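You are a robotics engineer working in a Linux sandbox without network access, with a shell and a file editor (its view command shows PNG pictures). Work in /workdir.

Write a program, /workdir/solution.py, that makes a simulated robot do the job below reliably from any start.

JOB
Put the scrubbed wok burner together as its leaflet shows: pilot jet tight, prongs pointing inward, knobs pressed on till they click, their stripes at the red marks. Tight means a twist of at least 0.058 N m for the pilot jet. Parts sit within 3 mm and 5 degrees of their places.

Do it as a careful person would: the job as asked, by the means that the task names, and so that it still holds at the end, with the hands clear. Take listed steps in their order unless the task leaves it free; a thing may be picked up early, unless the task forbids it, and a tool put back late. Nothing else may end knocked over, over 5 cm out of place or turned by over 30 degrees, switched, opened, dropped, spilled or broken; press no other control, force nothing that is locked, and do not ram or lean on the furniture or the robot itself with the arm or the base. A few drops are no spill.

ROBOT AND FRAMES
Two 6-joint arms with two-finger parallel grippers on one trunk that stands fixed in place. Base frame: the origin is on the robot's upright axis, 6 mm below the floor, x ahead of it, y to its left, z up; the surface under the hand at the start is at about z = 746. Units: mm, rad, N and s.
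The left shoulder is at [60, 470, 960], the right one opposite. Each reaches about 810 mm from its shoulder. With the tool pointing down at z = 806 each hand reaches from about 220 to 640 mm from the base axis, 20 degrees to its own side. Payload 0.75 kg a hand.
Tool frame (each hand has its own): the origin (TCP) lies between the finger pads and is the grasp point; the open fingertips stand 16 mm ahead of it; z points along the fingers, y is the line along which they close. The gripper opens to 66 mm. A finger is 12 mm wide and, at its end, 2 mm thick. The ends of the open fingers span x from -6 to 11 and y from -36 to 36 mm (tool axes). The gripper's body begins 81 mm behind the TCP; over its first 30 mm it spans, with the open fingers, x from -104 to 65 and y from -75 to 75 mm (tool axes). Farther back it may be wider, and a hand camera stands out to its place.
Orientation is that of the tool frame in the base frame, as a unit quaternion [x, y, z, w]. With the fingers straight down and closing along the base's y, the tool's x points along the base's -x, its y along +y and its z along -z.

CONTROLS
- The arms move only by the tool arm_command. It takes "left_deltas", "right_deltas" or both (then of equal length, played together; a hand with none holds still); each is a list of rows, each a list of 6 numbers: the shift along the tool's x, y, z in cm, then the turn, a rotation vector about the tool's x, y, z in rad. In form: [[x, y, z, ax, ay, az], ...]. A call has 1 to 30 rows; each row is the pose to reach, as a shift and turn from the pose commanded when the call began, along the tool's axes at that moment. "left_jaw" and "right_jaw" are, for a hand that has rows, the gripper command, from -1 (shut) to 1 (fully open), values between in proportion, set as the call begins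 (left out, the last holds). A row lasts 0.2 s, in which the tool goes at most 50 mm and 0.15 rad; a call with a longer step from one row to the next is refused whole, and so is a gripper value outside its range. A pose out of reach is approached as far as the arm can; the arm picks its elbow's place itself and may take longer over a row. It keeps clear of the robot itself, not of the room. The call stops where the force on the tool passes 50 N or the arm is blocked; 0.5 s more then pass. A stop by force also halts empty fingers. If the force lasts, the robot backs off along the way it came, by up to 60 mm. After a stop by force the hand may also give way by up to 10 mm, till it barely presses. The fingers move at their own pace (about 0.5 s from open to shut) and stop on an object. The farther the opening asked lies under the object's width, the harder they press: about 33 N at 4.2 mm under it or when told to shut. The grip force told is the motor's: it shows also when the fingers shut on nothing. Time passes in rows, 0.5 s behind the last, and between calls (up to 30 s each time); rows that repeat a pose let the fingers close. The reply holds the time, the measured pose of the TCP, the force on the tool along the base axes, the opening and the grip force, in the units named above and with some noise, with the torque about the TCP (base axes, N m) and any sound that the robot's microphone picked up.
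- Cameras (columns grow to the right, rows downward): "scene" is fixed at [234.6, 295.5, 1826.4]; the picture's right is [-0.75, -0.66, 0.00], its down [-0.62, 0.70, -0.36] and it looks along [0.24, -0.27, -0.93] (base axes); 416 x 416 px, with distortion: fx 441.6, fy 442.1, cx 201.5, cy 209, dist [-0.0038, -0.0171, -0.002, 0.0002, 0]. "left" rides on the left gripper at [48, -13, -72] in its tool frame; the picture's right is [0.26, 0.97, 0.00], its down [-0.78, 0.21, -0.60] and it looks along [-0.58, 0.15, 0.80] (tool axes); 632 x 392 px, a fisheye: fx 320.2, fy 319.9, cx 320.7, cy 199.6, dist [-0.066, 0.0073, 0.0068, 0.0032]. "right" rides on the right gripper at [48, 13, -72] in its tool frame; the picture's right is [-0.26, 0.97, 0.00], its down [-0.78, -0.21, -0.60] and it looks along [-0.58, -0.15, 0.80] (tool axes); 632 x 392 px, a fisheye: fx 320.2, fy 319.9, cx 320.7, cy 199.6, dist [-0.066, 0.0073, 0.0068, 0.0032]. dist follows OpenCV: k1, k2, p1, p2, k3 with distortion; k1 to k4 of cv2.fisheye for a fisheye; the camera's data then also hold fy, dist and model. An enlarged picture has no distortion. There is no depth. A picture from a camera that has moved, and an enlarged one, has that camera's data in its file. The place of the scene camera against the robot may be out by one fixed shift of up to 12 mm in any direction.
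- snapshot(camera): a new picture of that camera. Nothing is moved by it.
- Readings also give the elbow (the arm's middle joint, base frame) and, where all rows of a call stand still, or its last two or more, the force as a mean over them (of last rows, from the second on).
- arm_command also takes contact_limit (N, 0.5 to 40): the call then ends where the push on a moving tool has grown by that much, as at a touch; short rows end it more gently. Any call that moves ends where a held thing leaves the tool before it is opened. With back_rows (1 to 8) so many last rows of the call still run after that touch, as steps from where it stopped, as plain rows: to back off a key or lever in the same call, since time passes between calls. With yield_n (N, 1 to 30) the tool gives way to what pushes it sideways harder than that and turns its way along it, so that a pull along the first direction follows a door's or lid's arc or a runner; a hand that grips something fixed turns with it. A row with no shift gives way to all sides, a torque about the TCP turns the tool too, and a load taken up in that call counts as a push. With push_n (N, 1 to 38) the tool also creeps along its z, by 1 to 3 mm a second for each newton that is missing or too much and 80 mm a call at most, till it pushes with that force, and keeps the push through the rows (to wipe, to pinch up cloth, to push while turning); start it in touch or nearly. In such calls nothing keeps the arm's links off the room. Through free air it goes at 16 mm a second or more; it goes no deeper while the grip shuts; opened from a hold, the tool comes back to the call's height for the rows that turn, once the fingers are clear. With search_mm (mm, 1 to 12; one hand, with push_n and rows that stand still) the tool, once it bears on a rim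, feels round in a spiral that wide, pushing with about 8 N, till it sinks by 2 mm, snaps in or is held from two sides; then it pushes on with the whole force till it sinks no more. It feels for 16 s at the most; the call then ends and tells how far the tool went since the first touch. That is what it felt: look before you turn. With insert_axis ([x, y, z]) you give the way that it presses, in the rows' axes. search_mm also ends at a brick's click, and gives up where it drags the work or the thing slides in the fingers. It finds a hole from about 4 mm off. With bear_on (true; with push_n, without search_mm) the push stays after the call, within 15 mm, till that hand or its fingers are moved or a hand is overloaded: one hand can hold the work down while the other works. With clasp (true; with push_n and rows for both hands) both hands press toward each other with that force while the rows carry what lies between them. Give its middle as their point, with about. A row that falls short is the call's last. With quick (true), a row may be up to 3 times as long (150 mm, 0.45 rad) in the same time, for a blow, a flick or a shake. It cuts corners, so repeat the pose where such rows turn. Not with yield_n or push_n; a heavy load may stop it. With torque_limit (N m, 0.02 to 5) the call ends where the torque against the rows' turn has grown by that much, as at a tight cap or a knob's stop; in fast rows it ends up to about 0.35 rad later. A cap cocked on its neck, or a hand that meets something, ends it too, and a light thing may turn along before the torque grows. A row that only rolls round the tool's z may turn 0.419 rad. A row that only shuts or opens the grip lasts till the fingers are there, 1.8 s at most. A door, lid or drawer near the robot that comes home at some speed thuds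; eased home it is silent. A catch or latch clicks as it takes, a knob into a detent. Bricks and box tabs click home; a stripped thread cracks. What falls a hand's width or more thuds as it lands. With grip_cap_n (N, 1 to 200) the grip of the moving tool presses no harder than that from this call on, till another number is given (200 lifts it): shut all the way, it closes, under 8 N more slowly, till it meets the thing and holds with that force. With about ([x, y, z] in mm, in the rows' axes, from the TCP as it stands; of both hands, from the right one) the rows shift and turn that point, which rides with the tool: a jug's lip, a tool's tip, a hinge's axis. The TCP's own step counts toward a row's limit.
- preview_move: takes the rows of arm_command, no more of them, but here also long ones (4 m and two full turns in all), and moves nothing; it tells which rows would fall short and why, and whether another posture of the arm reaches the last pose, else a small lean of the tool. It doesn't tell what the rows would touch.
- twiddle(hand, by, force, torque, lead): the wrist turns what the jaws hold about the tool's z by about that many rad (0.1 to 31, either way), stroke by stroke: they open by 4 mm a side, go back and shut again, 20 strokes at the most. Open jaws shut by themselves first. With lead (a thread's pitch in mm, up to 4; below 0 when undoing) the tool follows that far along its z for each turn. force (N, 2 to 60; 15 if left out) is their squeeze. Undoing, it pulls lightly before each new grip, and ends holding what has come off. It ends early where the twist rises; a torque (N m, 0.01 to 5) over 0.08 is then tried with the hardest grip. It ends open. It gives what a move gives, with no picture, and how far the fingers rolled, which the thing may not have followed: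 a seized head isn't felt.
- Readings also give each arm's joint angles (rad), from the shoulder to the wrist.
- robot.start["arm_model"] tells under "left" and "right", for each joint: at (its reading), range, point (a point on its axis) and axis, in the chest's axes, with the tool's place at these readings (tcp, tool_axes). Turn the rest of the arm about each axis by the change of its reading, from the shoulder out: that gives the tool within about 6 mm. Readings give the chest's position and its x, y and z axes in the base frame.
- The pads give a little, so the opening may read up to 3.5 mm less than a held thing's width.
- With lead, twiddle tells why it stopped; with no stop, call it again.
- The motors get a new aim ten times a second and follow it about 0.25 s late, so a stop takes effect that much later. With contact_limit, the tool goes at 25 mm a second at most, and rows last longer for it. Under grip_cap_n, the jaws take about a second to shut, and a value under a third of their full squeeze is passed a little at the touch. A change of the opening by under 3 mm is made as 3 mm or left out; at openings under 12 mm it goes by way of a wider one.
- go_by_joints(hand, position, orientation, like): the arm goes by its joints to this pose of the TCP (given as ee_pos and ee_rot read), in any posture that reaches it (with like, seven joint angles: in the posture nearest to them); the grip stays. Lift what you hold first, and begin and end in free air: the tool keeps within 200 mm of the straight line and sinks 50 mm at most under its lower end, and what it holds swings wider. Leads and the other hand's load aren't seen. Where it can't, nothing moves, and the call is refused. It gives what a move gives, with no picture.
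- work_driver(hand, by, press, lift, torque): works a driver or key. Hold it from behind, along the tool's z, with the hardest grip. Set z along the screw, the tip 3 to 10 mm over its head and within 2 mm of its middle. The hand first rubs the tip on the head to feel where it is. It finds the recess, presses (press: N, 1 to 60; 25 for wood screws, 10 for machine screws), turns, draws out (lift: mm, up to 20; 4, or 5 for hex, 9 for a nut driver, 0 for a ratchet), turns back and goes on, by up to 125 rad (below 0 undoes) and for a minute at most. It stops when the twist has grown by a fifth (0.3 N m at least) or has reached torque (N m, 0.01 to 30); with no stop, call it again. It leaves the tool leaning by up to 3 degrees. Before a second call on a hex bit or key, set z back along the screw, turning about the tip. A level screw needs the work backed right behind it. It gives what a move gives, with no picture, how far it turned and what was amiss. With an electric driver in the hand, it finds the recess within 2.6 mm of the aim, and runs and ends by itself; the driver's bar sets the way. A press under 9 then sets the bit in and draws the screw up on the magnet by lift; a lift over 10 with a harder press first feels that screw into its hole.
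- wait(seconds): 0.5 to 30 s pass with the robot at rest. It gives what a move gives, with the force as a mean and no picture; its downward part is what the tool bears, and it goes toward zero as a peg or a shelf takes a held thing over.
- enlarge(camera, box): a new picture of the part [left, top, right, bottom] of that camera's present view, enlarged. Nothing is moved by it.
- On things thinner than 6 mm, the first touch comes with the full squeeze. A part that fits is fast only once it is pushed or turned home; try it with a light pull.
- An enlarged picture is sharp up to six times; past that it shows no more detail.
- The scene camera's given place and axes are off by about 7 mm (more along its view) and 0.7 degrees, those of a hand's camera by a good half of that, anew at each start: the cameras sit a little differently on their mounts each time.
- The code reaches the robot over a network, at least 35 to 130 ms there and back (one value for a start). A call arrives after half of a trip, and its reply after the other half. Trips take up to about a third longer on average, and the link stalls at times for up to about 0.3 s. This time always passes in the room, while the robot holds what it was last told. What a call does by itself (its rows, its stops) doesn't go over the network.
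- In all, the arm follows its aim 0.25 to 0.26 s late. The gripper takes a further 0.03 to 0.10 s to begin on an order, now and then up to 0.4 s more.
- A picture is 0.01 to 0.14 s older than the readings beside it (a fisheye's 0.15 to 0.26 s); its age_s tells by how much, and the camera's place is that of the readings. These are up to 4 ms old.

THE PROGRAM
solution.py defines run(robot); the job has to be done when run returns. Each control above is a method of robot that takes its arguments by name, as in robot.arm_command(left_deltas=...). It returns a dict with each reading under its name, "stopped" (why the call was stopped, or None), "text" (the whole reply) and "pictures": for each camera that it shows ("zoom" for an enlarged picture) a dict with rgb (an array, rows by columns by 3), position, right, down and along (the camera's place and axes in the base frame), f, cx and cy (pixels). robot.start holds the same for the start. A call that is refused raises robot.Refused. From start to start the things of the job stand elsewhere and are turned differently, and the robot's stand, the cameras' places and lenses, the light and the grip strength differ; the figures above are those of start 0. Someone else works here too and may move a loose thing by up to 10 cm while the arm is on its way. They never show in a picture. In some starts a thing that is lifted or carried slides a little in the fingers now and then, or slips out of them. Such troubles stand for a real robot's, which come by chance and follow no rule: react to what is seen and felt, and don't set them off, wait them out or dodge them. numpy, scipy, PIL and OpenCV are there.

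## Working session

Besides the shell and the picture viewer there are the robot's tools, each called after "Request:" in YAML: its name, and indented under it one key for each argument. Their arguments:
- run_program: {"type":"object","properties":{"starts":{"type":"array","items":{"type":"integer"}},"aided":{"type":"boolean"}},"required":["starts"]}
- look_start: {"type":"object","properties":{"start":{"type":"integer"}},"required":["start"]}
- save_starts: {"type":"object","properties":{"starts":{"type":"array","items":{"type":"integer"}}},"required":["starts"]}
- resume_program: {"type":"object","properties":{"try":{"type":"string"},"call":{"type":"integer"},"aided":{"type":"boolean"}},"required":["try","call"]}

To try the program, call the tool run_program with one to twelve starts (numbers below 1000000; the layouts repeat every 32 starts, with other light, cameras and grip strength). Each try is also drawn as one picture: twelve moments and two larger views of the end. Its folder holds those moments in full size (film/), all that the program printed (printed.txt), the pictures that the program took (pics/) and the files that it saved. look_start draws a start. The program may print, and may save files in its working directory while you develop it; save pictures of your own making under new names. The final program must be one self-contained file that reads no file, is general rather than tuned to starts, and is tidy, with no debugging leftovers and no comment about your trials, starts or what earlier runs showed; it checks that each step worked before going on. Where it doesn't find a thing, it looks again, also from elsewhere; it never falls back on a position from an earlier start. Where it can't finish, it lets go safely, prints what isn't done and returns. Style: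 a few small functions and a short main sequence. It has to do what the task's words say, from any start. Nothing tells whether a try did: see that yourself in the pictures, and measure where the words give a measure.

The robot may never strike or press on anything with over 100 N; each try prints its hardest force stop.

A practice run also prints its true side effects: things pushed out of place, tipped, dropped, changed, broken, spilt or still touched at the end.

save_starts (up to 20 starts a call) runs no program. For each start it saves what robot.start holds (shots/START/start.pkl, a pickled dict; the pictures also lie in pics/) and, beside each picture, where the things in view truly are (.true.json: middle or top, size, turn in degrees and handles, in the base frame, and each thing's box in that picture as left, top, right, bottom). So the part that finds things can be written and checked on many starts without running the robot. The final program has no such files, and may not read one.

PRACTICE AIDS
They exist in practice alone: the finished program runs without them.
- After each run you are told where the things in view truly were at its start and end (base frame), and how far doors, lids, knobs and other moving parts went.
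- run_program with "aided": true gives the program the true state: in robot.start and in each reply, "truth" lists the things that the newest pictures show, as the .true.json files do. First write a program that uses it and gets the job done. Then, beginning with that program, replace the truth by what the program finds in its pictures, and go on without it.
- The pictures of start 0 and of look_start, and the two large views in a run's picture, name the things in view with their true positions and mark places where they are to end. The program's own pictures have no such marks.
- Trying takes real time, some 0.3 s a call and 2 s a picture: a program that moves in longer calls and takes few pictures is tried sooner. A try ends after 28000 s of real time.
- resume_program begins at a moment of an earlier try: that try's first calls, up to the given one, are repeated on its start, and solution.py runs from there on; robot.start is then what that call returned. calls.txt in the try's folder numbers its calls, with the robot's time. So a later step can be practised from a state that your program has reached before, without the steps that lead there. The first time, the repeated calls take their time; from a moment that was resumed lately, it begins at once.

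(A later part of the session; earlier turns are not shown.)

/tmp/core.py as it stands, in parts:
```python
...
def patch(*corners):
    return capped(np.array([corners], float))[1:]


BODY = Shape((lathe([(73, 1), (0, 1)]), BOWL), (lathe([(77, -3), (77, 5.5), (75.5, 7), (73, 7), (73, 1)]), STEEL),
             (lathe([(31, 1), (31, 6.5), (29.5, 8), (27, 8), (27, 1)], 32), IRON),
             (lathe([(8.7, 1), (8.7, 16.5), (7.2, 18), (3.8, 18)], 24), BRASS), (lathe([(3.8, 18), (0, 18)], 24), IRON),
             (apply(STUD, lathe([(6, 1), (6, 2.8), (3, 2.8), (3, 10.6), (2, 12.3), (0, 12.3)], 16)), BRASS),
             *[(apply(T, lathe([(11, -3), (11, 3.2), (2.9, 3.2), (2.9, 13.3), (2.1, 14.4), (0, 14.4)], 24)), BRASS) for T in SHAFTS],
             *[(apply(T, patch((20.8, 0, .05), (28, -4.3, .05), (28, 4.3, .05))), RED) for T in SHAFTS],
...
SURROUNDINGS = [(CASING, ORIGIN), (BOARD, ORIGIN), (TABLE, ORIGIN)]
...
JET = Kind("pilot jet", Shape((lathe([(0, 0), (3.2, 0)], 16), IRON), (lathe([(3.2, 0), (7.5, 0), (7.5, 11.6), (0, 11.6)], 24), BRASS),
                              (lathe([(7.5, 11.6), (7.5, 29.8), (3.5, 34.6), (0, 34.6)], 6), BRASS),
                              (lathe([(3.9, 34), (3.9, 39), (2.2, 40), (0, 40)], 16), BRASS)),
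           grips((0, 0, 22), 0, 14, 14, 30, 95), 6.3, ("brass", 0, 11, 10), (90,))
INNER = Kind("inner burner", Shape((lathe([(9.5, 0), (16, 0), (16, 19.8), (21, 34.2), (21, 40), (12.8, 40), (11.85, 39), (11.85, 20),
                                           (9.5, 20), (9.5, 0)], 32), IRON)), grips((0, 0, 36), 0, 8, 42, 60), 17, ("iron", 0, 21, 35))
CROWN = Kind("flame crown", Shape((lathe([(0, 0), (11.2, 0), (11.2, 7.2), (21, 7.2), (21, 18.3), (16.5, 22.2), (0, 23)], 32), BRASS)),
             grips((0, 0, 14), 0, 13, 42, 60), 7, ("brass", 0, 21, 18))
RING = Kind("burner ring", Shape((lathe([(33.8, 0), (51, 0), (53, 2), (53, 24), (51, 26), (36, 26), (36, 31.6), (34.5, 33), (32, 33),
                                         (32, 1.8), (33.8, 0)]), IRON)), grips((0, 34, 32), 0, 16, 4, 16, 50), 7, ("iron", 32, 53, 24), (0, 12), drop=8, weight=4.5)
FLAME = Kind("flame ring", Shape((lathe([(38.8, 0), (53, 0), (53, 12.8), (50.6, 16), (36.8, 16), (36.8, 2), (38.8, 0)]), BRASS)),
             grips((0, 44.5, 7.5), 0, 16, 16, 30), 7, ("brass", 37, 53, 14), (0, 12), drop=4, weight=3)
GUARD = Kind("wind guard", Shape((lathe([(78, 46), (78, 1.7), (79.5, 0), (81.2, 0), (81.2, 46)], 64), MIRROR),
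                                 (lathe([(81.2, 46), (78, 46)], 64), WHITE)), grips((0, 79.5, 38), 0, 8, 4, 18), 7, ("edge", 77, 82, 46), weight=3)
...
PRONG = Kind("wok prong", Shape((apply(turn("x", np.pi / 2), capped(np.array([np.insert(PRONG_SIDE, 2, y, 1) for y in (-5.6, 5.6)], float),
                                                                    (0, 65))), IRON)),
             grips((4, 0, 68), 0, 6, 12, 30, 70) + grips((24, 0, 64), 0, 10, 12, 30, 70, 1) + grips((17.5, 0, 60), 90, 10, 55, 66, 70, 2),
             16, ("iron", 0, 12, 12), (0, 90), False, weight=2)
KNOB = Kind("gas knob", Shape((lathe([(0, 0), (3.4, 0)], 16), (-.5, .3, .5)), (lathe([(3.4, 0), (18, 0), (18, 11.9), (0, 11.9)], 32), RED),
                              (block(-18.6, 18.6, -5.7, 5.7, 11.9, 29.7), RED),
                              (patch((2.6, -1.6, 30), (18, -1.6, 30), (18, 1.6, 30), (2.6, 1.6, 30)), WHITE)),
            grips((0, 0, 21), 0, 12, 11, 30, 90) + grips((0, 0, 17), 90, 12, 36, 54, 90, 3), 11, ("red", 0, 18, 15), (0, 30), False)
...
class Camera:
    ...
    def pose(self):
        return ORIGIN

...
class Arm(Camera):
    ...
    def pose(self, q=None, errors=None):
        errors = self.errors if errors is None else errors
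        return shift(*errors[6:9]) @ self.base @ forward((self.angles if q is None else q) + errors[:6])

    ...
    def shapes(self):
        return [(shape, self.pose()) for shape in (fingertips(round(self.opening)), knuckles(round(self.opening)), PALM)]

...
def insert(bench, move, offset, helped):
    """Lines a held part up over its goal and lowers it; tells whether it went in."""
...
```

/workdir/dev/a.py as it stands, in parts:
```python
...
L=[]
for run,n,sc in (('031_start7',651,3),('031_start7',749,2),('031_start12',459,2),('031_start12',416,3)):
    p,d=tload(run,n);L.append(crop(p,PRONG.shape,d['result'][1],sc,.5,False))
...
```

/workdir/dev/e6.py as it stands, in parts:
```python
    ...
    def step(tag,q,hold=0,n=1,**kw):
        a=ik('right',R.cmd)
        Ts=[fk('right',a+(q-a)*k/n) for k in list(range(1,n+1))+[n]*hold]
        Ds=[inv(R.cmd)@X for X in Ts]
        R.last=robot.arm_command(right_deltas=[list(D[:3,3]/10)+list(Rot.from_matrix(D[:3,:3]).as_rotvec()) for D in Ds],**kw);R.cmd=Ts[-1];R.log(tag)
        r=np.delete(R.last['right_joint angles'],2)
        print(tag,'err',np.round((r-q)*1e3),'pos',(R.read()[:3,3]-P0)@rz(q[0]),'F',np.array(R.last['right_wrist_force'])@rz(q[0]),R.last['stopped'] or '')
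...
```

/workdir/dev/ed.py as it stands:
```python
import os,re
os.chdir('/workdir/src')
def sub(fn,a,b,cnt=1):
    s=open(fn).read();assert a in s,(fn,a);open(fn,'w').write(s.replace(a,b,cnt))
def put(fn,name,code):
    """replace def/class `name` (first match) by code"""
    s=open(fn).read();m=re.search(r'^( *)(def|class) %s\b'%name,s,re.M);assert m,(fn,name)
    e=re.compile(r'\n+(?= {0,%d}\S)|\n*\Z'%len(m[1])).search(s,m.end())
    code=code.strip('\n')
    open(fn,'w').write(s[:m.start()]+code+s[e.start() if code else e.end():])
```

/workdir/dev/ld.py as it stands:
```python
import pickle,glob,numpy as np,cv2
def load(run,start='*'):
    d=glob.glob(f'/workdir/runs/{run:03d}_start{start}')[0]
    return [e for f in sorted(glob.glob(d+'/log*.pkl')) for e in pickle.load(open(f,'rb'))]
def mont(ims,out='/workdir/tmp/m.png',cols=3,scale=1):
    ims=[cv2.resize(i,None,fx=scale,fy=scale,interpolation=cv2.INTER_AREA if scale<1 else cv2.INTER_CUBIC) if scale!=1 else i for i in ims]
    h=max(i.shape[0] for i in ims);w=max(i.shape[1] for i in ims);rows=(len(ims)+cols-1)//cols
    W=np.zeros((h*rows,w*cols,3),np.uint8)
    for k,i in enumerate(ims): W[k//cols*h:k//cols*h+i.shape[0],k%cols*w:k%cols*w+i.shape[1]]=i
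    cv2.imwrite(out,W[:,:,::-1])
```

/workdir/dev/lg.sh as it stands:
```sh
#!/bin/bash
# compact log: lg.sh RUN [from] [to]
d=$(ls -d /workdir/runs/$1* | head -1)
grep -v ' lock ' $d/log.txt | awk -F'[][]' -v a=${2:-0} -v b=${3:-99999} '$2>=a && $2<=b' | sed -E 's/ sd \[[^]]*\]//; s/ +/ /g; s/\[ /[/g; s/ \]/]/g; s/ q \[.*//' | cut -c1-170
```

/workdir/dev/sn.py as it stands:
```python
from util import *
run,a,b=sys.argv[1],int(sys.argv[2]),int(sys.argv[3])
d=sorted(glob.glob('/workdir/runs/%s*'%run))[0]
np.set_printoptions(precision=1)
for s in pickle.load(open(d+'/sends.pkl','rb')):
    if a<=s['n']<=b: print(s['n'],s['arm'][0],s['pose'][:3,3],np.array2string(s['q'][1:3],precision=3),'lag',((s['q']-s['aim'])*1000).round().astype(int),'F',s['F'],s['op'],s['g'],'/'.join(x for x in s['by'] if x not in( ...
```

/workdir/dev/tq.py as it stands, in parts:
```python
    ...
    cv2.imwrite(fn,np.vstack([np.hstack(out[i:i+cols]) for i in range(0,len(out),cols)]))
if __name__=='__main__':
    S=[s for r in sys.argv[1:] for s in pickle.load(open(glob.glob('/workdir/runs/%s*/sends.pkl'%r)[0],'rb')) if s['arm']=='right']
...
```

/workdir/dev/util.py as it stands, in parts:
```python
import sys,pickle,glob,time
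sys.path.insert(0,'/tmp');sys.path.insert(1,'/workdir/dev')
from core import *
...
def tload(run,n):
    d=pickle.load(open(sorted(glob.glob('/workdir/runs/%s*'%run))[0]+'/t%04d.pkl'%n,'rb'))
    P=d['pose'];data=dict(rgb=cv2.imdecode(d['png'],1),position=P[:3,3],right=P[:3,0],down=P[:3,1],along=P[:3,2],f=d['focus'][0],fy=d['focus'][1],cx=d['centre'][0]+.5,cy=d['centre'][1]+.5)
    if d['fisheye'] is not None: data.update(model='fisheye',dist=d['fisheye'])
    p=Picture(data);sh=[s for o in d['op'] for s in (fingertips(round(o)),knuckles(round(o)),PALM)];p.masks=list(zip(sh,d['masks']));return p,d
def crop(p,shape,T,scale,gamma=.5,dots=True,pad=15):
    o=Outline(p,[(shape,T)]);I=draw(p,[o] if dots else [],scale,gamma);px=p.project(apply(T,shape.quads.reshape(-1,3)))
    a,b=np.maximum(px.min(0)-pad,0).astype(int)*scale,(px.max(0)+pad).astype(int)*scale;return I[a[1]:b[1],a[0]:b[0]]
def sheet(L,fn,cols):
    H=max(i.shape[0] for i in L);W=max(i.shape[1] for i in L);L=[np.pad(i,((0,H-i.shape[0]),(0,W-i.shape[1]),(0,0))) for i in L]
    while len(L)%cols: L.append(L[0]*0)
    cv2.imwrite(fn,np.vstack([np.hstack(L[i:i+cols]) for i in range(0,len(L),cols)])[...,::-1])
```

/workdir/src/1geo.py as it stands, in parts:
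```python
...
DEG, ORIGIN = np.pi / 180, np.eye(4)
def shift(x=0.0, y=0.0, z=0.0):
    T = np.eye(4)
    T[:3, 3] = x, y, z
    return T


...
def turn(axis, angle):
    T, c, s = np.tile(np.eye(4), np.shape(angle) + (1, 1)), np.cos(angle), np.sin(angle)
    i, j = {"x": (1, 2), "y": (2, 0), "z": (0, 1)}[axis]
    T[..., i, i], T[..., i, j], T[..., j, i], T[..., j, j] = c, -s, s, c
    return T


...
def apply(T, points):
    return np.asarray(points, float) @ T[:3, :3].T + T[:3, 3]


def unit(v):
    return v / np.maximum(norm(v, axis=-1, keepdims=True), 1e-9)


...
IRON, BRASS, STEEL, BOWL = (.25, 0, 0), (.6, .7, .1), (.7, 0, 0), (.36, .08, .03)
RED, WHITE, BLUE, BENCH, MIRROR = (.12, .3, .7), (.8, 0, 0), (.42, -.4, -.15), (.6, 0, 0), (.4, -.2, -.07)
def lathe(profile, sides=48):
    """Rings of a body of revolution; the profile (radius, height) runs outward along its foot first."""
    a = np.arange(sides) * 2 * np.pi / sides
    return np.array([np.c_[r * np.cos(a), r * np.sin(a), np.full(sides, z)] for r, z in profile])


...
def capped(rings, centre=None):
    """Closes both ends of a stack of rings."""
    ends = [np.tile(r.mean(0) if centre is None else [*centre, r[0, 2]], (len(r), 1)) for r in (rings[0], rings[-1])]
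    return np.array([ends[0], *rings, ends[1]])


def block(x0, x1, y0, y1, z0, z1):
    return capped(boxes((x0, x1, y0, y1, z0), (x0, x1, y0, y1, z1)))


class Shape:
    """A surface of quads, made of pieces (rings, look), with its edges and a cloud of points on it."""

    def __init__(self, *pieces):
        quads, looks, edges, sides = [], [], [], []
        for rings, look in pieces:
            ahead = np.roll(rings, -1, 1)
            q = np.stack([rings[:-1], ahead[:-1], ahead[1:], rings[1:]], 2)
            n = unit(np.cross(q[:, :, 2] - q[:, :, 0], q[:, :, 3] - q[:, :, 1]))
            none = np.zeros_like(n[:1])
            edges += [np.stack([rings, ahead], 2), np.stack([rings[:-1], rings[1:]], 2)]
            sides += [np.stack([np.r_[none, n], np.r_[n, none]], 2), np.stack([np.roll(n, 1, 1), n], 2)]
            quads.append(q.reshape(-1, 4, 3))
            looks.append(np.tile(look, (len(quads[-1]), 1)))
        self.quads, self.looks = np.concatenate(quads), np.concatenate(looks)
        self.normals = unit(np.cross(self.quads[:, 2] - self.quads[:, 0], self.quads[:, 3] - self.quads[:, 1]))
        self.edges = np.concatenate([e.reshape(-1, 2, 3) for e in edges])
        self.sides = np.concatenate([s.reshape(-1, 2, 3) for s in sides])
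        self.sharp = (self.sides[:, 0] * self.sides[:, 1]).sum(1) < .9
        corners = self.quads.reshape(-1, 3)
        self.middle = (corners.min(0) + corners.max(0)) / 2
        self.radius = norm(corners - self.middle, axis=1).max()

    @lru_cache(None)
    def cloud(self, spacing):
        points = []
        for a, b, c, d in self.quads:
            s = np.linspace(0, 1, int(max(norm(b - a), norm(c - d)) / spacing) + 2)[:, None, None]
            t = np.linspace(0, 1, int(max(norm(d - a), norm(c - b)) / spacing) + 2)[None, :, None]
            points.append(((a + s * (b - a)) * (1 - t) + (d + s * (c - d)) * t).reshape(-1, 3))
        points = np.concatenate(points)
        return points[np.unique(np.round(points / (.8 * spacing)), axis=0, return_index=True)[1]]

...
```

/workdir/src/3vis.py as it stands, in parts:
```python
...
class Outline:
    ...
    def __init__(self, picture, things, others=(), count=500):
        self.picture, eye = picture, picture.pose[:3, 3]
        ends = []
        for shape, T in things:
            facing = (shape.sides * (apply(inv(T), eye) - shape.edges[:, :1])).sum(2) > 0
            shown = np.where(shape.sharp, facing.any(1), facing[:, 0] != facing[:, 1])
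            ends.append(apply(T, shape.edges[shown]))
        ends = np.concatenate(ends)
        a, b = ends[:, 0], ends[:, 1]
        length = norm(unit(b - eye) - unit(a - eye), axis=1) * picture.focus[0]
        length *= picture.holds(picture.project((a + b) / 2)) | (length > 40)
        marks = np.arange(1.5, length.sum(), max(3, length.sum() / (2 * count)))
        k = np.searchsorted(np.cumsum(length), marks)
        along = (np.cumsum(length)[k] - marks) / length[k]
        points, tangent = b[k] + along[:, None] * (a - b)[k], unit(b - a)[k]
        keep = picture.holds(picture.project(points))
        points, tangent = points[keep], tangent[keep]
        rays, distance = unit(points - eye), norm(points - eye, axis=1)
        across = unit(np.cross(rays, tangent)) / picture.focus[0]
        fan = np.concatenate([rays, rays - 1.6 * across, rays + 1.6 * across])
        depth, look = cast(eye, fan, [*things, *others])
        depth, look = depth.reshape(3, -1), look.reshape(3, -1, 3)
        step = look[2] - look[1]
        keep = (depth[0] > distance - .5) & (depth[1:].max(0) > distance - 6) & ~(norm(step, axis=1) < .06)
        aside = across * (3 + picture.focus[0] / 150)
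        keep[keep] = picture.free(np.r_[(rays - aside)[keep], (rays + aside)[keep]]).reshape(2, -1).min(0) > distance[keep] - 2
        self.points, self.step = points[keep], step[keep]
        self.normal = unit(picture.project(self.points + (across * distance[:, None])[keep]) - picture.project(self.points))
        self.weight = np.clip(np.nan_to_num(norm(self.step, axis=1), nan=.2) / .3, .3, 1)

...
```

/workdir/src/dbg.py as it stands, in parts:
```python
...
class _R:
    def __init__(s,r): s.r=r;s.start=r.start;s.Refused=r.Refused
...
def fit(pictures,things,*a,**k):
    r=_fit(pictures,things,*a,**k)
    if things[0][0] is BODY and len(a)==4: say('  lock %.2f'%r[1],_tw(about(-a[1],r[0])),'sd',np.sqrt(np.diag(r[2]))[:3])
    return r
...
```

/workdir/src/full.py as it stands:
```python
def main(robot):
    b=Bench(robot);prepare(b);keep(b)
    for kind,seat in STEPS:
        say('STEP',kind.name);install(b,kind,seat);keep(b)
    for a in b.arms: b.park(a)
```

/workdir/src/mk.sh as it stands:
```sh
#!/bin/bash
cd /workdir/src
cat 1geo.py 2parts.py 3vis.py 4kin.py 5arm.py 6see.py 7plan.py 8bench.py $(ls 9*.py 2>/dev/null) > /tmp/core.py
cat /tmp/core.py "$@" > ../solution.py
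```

View /tmp/m.png

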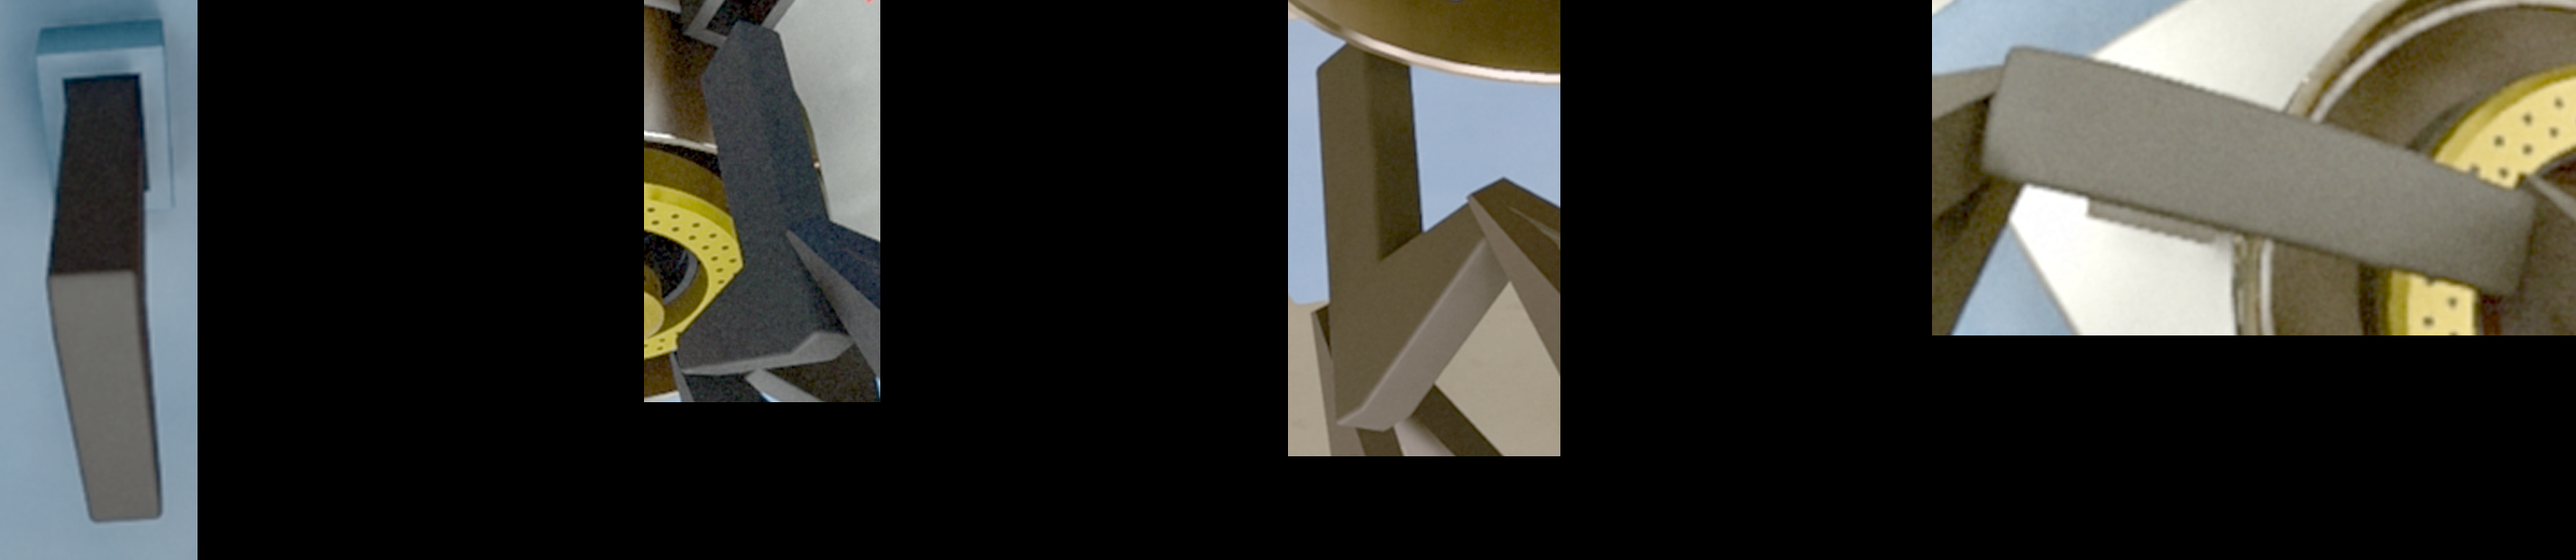

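```bash
cd /workdir/dev && cat > /tmp/e.py <<'EOF'
import sys; sys.path.insert(0,'/workdir/dev')
from ed import *
sub('1geo.py','''    def __init__(self, *pieces):
        quads, looks, edges, sides = [], [], [], []''','''    def __init__(self, *pieces, rounding=0):
        self.rounding, quads, looks, edges, sides = rounding, [], [], [], []''')
sub('1geo.py','''    @lru_cache(None)
    def cloud(''','''    def contours(self, eye):
        """The ends of the creases and outlines that face an eye, each moved to where its rounded edge shows."""
        height = (self.sides * (eye - self.edges[:, :1])).sum(2, keepdims=True)
        facing = (height > 0).sum(1)
        both = self.sides.sum(1)
        outward = unit(np.where(facing == 1, (abs(height[:, ::-1]) * self.sides).sum(1), both))
        inset = self.rounding * (outward - 2 * both / np.maximum((both * both).sum(1, keepdims=True), 1))
        return (self.edges + inset[:, None])[np.where(self.sharp, facing[:, 0] > 0, facing[:, 0] == 1)]

    @lru_cache(None)
    def cloud(''')
sub('3vis.py','''        ends = []
        for shape, T in things:
            facing = (shape.sides * (apply(inv(T), eye) - shape.edges[:, :1])).sum(2) > 0
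            shown = np.where(shape.sharp, facing.any(1), facing[:, 0] != facing[:, 1])
            ends.append(apply(T, shape.edges[shown]))
        ends = np.concatenate(ends)
''','''        ends = np.concatenate([apply(T, shape.contours(apply(inv(T), eye))) for shape, T in things])
''')
EOF
python /tmp/e.py && ../src/mk.sh dbg.py full.py && cat >> util.py <<'EOF'
import re
KINDS={k.name:k for k in (JET,INNER,CROWN,RING,FLAME,GUARD,PRONG,KNOB)}
def tracks(runs,kind,lo=.5):
    """(run,n,picture,d,true middle,true tilt)"""
    for run in runs:
        for l in open(sorted(glob.glob('/workdir/runs/%s*'%run))[0]+'/log.txt'):
            m=re.match(r'\[(\d+)\] +track %s (\S+) .*truth\[(.*)\] t(\d+)'%kind.name,l)
            if m and float(m[2])>lo:
                off=np.array(m[3].split(),float)
                if norm(off)<9:
                    p,d=tload(run,int(m[1]));d['others']=[(BODY,ORIGIN),*SURROUNDINGS,*[(KINDS[k].shape,T) for k,T in d['others']]]
                    yield run,int(m[1]),p,d,apply(d['result'][1],kind.shape.middle)+off,int(m[4])
EOF
cat > b1.py <<'EOF'
from util import *
def prong(r,t=6,h=82,a=55,e=64,f=0):
    S=np.array([(-10,0),(10,0),(10,a),(45,a),(45,e),(f,h),(-10,h)],float)
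    return Shape((apply(turn("x",np.pi/2),capped(np.array([np.insert(S,2,y,1) for y in (-t,t)],float),(0,65))),IRON),rounding=r)
def knob(r,R=18,L=19,w=6,s=12,h=30):
    return Shape((lathe([(0,0),(3.4,0)],16),(-.5,.3,.5)),(lathe([(3.4,0),(R,0),(R,s),(0,s)],32),RED),(block(-L,L,-w,w,s,h),RED),(patch((2.6,-1.6,h+.2),(18,-1.6,h+.2),(18,1.6,h+.2),(2.6,1.6,h+.2)),WHITE),rounding=r)
def ev(kind,runs,shapes,step=1):
    D=list(tracks(runs,kind))[::step];print(kind.name,len(D))
    for nm,sh in shapes.items():
        R=[]
        for run,n,p,d,mid,tilt in D:
            T=d['result'][1];M,s,c=fit([p],[(sh,T)],d['others'],sigma=(3,.03),reaches=(5,3),count=250)
            R.append([p.fisheye is not None,s,(apply(M@T,kind.shape.middle)-mid)[2]])
        R=np.array(R);print(' ',nm,*['%s n%d score %.3f dz %.2f sd %.2f |'%(w,(R[:,0]==k).sum(),*R[R[:,0]==k,1:].mean(0),R[R[:,0]==k,2].std()) for k,w in((1,'near'),(0,'far')) if (R[:,0]==k).any()],flush=True)
if __name__=='__main__':
    A=['031_start7','031_start12']
    ev(PRONG,A,{'old':PRONG.shape,'r1':prong(1),'r1.5':prong(1.5),'r.6':prong(.6)},3)
    ev(KNOB,['030'],{'old':KNOB.shape,'r1':knob(1),'r1 R18.4':knob(1,18.4),'r2 R18.4':knob(2,18.4),'r0':knob(0)})
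    for k in (JET,INNER,CROWN,RING,FLAME,GUARD): ev(k,A,{'old':k.shape})
EOF
OMP_NUM_THREADS=1 python b1.py
```

```text
wok prong 36
  old near n27 score 0.655 dz 1.86 sd 1.78 | far n9 score 0.744 dz 0.54 sd 1.51 |
  r1 near n27 score 0.489 dz 1.40 sd 1.64 | far n9 score 0.709 dz -0.35 sd 0.78 |
  r1.5 near n27 score 0.484 dz 1.30 sd 1.66 | far n9 score 0.644 dz -0.43 sd 0.90 |
  r.6 near n27 score 0.539 dz 0.97 sd 2.05 | far n9 score 0.749 dz -1.38 sd 1.00 |
gas knob 13
  old near n7 score 0.724 dz 2.36 sd 1.46 | far n6 score 0.773 dz 2.66 sd 2.20 |
  r1 near n7 score 0.666 dz 4.41 sd 1.38 | far n6 score 0.740 dz 2.18 sd 1.57 |
  r1 R18.4 near n7 score 0.713 dz 3.66 sd 1.60 | far n6 score 0.777 dz 1.58 sd 1.92 |
  r2 R18.4 near n7 score 0.786 dz 2.71 sd 2.61 | far n6 score 0.802 dz 1.08 sd 1.79 |
  r0 near n7 score 0.672 dz 1.71 sd 2.01 | far n6 score 0.719 dz 2.22 sd 2.94 |
pilot jet 14
  old near n11 score 0.581 dz -0.57 sd 1.61 | far n3 score 0.706 dz -2.91 sd 0.57 |
inner burner 14
  old near n9 score 0.647 dz 0.42 sd 0.98 | far n5 score 0.817 dz -0.03 sd 0.17 |
flame crown 26
  old near n20 score 0.865 dz 1.15 sd 1.23 | far n6 score 0.876 dz 0.84 sd 1.14 |
burner ring 16
  old near n11 score 0.791 dz 0.63 sd 1.30 | far n5 score 0.775 dz 1.71 sd 0.90 |
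flame ring 12
  old near n10 score 0.865 dz 0.91 sd 0.84 | far n2 score 0.891 dz -0.01 sd 0.49 |
wind guard 12
  old near n10 score 0.744 dz -1.08 sd 1.23 | far n2 score 0.836 dz -1.67 sd 0.73 |
```

```bash
cd /workdir/dev && cat > /tmp/e.py <<'EOF'
import sys; sys.path.insert(0,'/workdir/dev')
from ed import *
put('1geo.py','contours','''
    def contours(self, eye):
        """For each crease and outline that faces an eye: its two ends, and the first of them as it shows on a rounded edge."""
        height, both = (self.sides * (eye - self.edges[:, :1])).sum(2, keepdims=True), self.sides.sum(1, keepdims=True)
        facing = (height > 0).sum(1, keepdims=True)
        outward = unit(np.where(facing == 1, (abs(height[:, ::-1]) * self.sides).sum(1, keepdims=True), both))
        inset = self.rounding * (outward - 2 * both / np.maximum((both * both).sum(2, keepdims=True), 1))
        return np.concatenate([self.edges, self.edges[:, :1] + inset], 1)[np.where(self.sharp, facing.ravel() > 0, facing.ravel() == 1)]
''')
sub('3vis.py','''        points, tangent = points[keep], tangent[keep]
''','''        points, tangent, inset = points[keep], tangent[keep], (ends[:, 2] - a)[k[keep]]
''')
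sub('3vis.py','self.points, self.step = points[keep], step[keep]','self.points, self.step = (points + inset)[keep], step[keep]')
EOF
python /tmp/e.py && ../src/mk.sh dbg.py full.py && cat > b2.py <<'EOF'
from b1 import *
def jet(r=0,R=7.5,H=7.5,a=11.6,b=29.8,c=34.6,t=3.9,h=40):
    return Shape((lathe([(0,0),(3.2,0)],16),IRON),(lathe([(3.2,0),(R,0),(R,a),(0,a)],24),BRASS),(lathe([(H,a),(H,b),(3.5,c),(0,c)],6),BRASS),(lathe([(t,34),(t,h-1),(2.2,h),(0,h)],16),BRASS),rounding=r)
def guard(i=78,o=81.2,h=46):
    return Shape((lathe([(i,h),(i,1.7),(79.5,0),(o,0),(o,h)],64),MIRROR),(lathe([(o,h),(i,h)],64),WHITE))
def opt(kind,runs,make,P,step=1,lo=.5):
    D=list(tracks(runs,kind,lo))[::step];Ts=[]
    for run,n,p,d,mid,tilt in D:
        T=d['result'][1];m=apply(T,kind.shape.middle);ray=unit(m-p.pose[:3,3]);Ts.append(shift(*ray*(mid-m)[2]/ray[2])@T if ray[2]<-.5 else T)
    def f(P):
        sh=make(**P);S=[]
        for (run,n,p,d,mid,tilt),T in zip(D,Ts):
            M,s,c=fit([p],[(sh,T)],d['others'],sigma=(2,2,.15,.03,.03,.03),reaches=(5,3),count=200);S.append(s-.01*(apply(M@T,kind.shape.middle)-mid)[2]**2)
        return np.mean(S)
    best=f(P);print(kind.name,len(D),best,flush=True)
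    for h in (.4,.2):
        for k in P:
            for sg in (1,-1):
                ok=False
                while (v:=f({**P,k:P[k]+sg*h}))>best+.001: P[k]+=sg*h;best=v;ok=True
                if ok: break
        print('%.3f'%best,{k:round(v,2) for k,v in P.items()},flush=True)
    ev(kind,runs,{'old':kind.shape,'new':make(**P)},step)
A=['031_start7','031_start12']
w=sys.argv[1]
if w=='p': opt(PRONG,A+['024'],prong,dict(r=1,t=6,h=82,a=55,e=64,f=0),4)
if w=='k':
    opt(KNOB,['030'],knob,dict(r=2,R=18.2,L=19,w=6,s=12,h=30))
    opt(GUARD,A,guard,dict(i=78,o=81.2,h=46))
    opt(JET,A+['031_start1','031_start5'],jet,dict(r=0,R=7.5,H=7.5,a=11.6,b=29.8,c=34.6,t=3.9,h=40),lo=.45)
EOF
export OMP_NUM_THREADS=1; (timeout 560 python b2.py p > /tmp/p.txt 2>&1 &) ; timeout 560 python b2.py k; sleep 5; cat /tmp/p.txt
```

```text
gas knob 13 0.616744583699095
0.830 {'r': 0.0, 'R': 18.6, 'L': 18.2, 'w': 5.6, 's': 12, 'h': 29.6}
0.842 {'r': 0.0, 'R': 18.8, 'L': 18.2, 'w': 5.6, 's': 11.4, 'h': 29.6}
gas knob 13
  old near n7 score 0.724 dz 2.36 sd 1.46 | far n6 score 0.773 dz 2.66 sd 2.20 |
  new near n7 score 0.846 dz 0.14 sd 0.43 | far n6 score 0.840 dz 0.20 sd 0.66 |
wind guard 12 0.6820978439419979
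0.682 {'i': 78, 'o': 81.2, 'h': 46}
0.693 {'i': 78, 'o': 81.0, 'h': 45.8}
wind guard 12
  old near n10 score 0.744 dz -1.08 sd 1.23 | far n2 score 0.836 dz -1.67 sd 0.73 |
  new near n10 score 0.746 dz -0.79 sd 1.27 | far n2 score 0.830 dz -1.34 sd 0.70 |
pilot jet 35 0.6085625286742855
0.707 {'r': 0, 'R': 7.1, 'H': 7.5, 'a': 11.6, 'b': 29.8, 'c': 37.0, 't': 3.9, 'h': 40.4}
0.708 {'r': 0, 'R': 6.9, 'H': 7.5, 'a': 11.6, 'b': 29.8, 'c': 37.0, 't': 3.9, 'h': 40.4}
pilot jet 34
  old near n24 score 0.603 dz -0.67 sd 1.71 | far n10 score 0.702 dz -1.95 sd 1.45 |
  new near n24 score 0.731 dz -0.04 sd 1.67 | far n10 score 0.745 dz -1.47 sd 1.90 |
wok prong 31 0.6870224929719339
0.692 {'r': 1.4, 't': 6, 'h': 82, 'a': 54.6, 'e': 64, 'f': 0}
0.692 {'r': 1.4, 't': 6, 'h': 82, 'a': 54.6, 'e': 64, 'f': 0}
wok prong 31
  old near n23 score 0.673 dz 1.40 sd 1.93 | far n8 score 0.789 dz 1.05 sd 1.89 |
  new near n23 score 0.672 dz -0.12 sd 1.18 | far n8 score 0.800 dz -0.33 sd 1.47 |
```

```bash
cd /workdir/dev && cat > a.py <<'EOF'
from util import *
L=[]
for run,n,p,d,mid,t in tracks(['031_start5','031_start1','031_start7','031_start12'],JET):
    if t<3 and mid[2]<27: L.append(cv2.resize(crop(p,JET.shape,d['result'][1],1,.8,False,8),(200,260),interpolation=cv2.INTER_CUBIC));print(run,n,end='; ')
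sheet(L[:16],'/tmp/m.png',8)
EOF
python a.py
```

```text
031_start5 103; 031_start5 106; 031_start5 202; 031_start5 295; 031_start5 390; 031_start5 485; 031_start5 580; 031_start5 681; 031_start1 85; 031_start1 88; 031_start7 101; 031_start7 104; 031_start12 113; 
```

View /tmp/m.png

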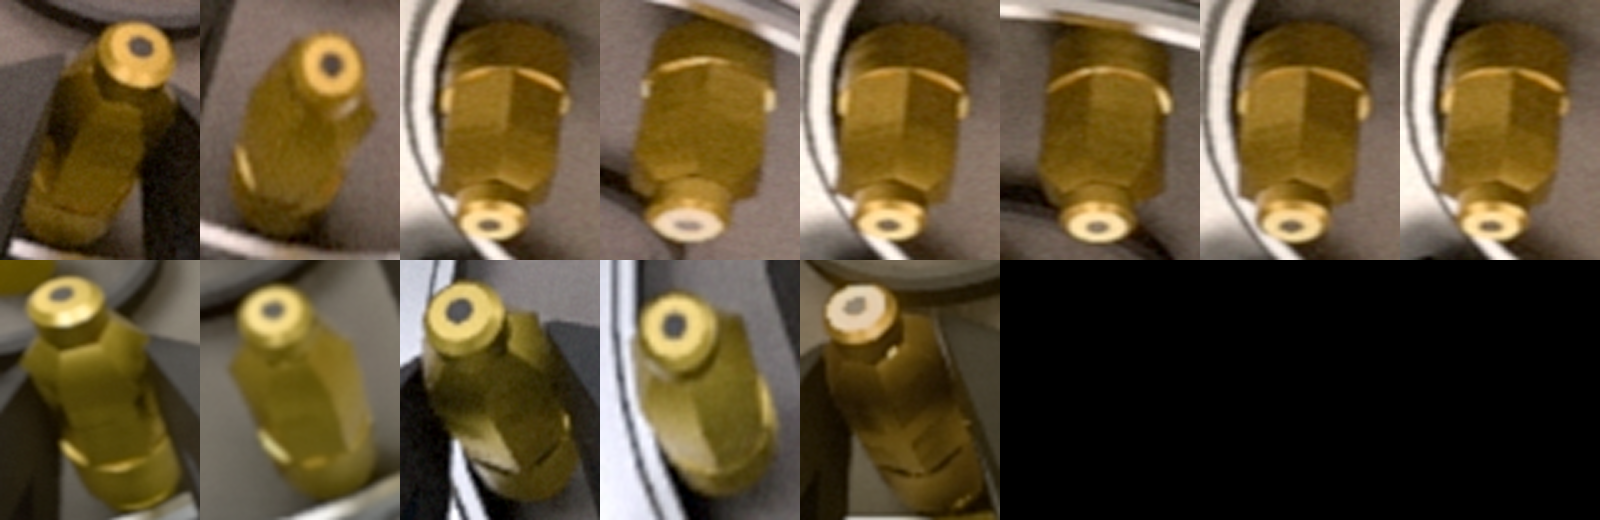

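```bash
cd /workdir/dev && ./lg.sh 031_start7 331 400 | cut -c1-150| grep -v -E 'seated|jaws'; python sn.py 031_start7 343 354 | cut -c1-130; python - <<'EOF'
from util import *
R=[]
for r in ('031_start7','031_start12'):
    S=pickle.load(open('/workdir/runs/%s/sends.pkl'%r,'rb'));t=0;T={}
    for s in S:
        k='/'.join([x for x in s['by'] if x not in('g','follow','nudge','<genexpr>')][-2:]);a=T.setdefault(k,[0,0]);a[0]+=1;a[1]+=s['t']-t;t=s['t']
        if s['n']>650: break
        if s['by'][-2] in('reach','travel'): R.append([s['load'],*((s['q']-s['aim']+s['lead'])*1000)])
    print({k:(v[0],round(v[1])) for k,v in T.items() if v[1]>15})
R=np.array(R)
for lo,hi in((0,.1),(.1,1),(1,9)):
    m=(R[:,0]>=lo)&(R[:,0]<hi);print(m.sum(),np.median(R[m],0),R[m].std(0))
EOF
```

```text
[331] track burner ring 0.80 moved [2. 0.6 1.5 -0. 0.1 0.] at [141.1 -294.8 -43.3] t0.8 truth[-1.5 0. -2.2] t0
[331] pick burner ring right slant 45 up w 4 op 65.9 cost 3.9 last [0. -0. 0.] time 545.9 real 799
[334] track burner ring 0.77 moved [-1. -0.6 0.8 0.1 0.1 -0.3] at [140. -295.4 -42.5] t0.6 truth[-0.5 0.6 -3.] t0
[341] lower n=5 False F 3.7/1.6 [-0.5 -0.3 -0.7] [-0.1 0.1 0.]
[342] lower n=1 True F 6.6/1.6 [0.9 0. 7.2] [-0.1 -0. 0.2]
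[346] track burner ring 0.92 moved [-1.6 -0.1 0.5 1. -2.5 -2.6] at [35. -319.2 -44.3] t0.6 truth[1. 0.4 -1.2] t0
[346] place burner ring right slant 43 up w 4 op 4.3 cost 3.9 last [0. -0. 0.] time 566.2 real 831
[349] !! stopped in row 4 (right hand): the arm was blocked; the commanded pose is now the measured one ['stopped in row 4 (right hand): the arm was b
[350] MISHAP the right arm was stopped
[354] lower n=1 True F 3.3/-3.9 [2.1 0.1 198.5] [0.3 -0.7 -0.7]
[360] track burner ring 0.83 moved [2.3 1.7 -0.2 -0.3 0.1 -0.3] at [37.3 -317.6 -44.5] t0.4 truth[1.9 0.5 -1.] t0
[360] pick burner ring right slant 45 up w 4 op 65.9 cost 2.9 last [0. 0. 0.] time 591.6 real 897
[363] track burner ring 0.76 moved [1.6 0.2 0.6 -0.1 -0.1 -0.1] at [38.9 -317.5 -43.8] t0.5 truth[0.3 0.3 -1.7] t0
[370] lower n=5 False F 1.1/0.8 [-0.6 0.3 0.6] [0.1 0.5 -0.3]
[372] lower n=2 True F 5.3/0.8 [-0.3 -0.4 6.6] [-0.4 0.2 -0.3]
[376] track burner ring 0.87 moved [-1.6 1. -0.4 -0.5 -0.3 0.6] at [-7.5 -325.7 -22.2] t0.9 truth[0.5 0.3 -0.3] t1
[376] place burner ring right slant 45 up w 4 op 4.1 cost 2.9 last [0. 0. 0.] time 610.8 real 928
[379] track burner ring 0.89 moved [-0.2 -1.2 -0.9 -2.5 -1. 0.6] at [-2. -4.9 61.5] t3.4 truth[0.5 -0.4 -1.] t4
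[389] lower n=8 False F -3.2/-4.9 [-0.1 -0.5 -0.8] [-0.1 0.4 -0.]
[391] track burner ring 0.76 moved [0.4 0. -0.3 -0.8 -0.1 0.1] at [-0.9 -0.9 5.5] t0.9 truth[-0.8 -0.7 -1.] t1
[391] insert n=13 True [1.3 5.5 0.9 0.]
[394] track burner ring 0.53 moved [-0.5 -1.1 -0.8 -4. 1.2 2.] at [-0.8 -2.3 -0.8] t4.2 truth[-1.1 -0.2 0.3] t0
[399] track burner ring 0.75 moved [0.1 -0.2 0.2 2.9 -0.7 2.6] at [-0.4 -1.6 -0.6] t1.2 truth[-1.2 -0.1 0.1] t0
[399] KEPT
[399] STEP flame ring
343 r [ 124.4 -328.    -2.7] [1.299 0.651] lag [  2   6  16  -1 -10   0] F [-5.6, -1.7, 3.4] 15.9 0.0 deliver/pick/ease
344 r [ 124.6 -328.3   -2.7] [1.301 0.647] lag [ 2  8 11  1 -5 -8] F [-2.3, -1.2, 2.6] 4.3 32.9 deliver/pick/jaws
345 r [  22.4 -351.9   -3.8] [0.962 1.329] lag [ -7 115  -3 -10  -3  12] F [16.0, 5.1, -11.5] 4.3 33.0 deliver/pick/lift
347 l [-284.9  474.   215.3] [-0.37   2.045] lag [-14  11  -3   6  -2  -7] F [2.3, 0.0, 1.8] 65.9 0.0 place/travel/park/travel
348 l [-284.9  474.6  212.7] [-0.361  2.047] lag [-10  -4  -1   5   5 -11] F [0.4, -0.7, 1.8] 65.9 0.0 place/travel/park/travel
350 r [  22.7 -350.9   -3. ] [0.961 1.328] lag [-1 34 15 14  2 -4] F [1.6, 0.7, -4.0] 4.3 33.2 deliver/place/travel
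351 l [-285.   474.   213.1] [-0.361  2.046] lag [-4  6  1  1  5 -3] F [1.0, 0.9, -1.3] 65.9 0.2 recover/let_go
352 l [-285.4  473.2  213. ] [-0.363  2.048] lag [-6  6  3  3  4 -6] F [1.1, 0.3, -2.2] 65.9 0.1 recover/let_go/reach
353 r [  24.5 -350.5   -1.3] [0.961 1.326] lag [-1 18 14 -5  1 -8] F [-1.3, -0.1, -3.9] 4.3 32.5 recover/tare/nudge
354 r [  26.5 -350.3   -3. ] [0.97  1.322] lag [ 1  4 19 -2 10 -1] F [-4.3, -2.4, 3.3] 4.3 32.8 recover/lower/nudge
{'prepare/calibrate': (10, 68), 'park/travel': (24, 85), 'watch/travel': (38, 110), 'pick/travel': (25, 85), 'pick/reach': (12, 19), 'pick/lower': (74, 60), 'pick/jaws': (12, 17), 'pick/lift': (12, 17), 'place/travel': (23, 106), 'insert/reach': (17, 30), 'insert/tare': (15, 18), 'insert/lower': (91, 76), 'insert/feel': (25, 40), 'insert/ease': (15, 18), 'place/let_go': (11, 16), 'let_go/reach': (14, 20), 'tighten/jaws': (20, 33), 'install/tighten': (19, 88)}
{'prepare/calibrate': (10, 66), 'park/travel': (20, 70), 'watch/travel': (32, 105), 'pick/travel': (24, 76), 'let_go/reach': (13, 18), 'pick/reach': (11, 15), 'pick/lower': (68, 53), 'pick/lift': (11, 15), 'place/travel': (22, 109), 'insert/tare': (17, 24), 'insert/lower': (109, 85), 'insert/feel': (30, 47), 'insert/ease': (17, 20), 'place/let_go': (10, 16), 'tighten/jaws': (20, 27), 'install/tighten': (19, 76), 'insert/reach': (18, 30)}
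216 [ 0.   -0.15 -0.62 -1.93  0.26  2.04 -0.68] [ 0.    4.12  6.43 10.47  4.64  6.89  5.49]
27 [ 0.5  -0.86  2.21  0.81 -2.02 -1.06 -0.74] [0.   2.33 6.53 9.22 3.71 6.53 5.57]
52 [ 2.   -0.25  1.   -1.58  2.69  1.72 -0.16] [ 0.83  2.59 15.69 36.83  9.9  19.73  9.57]
```

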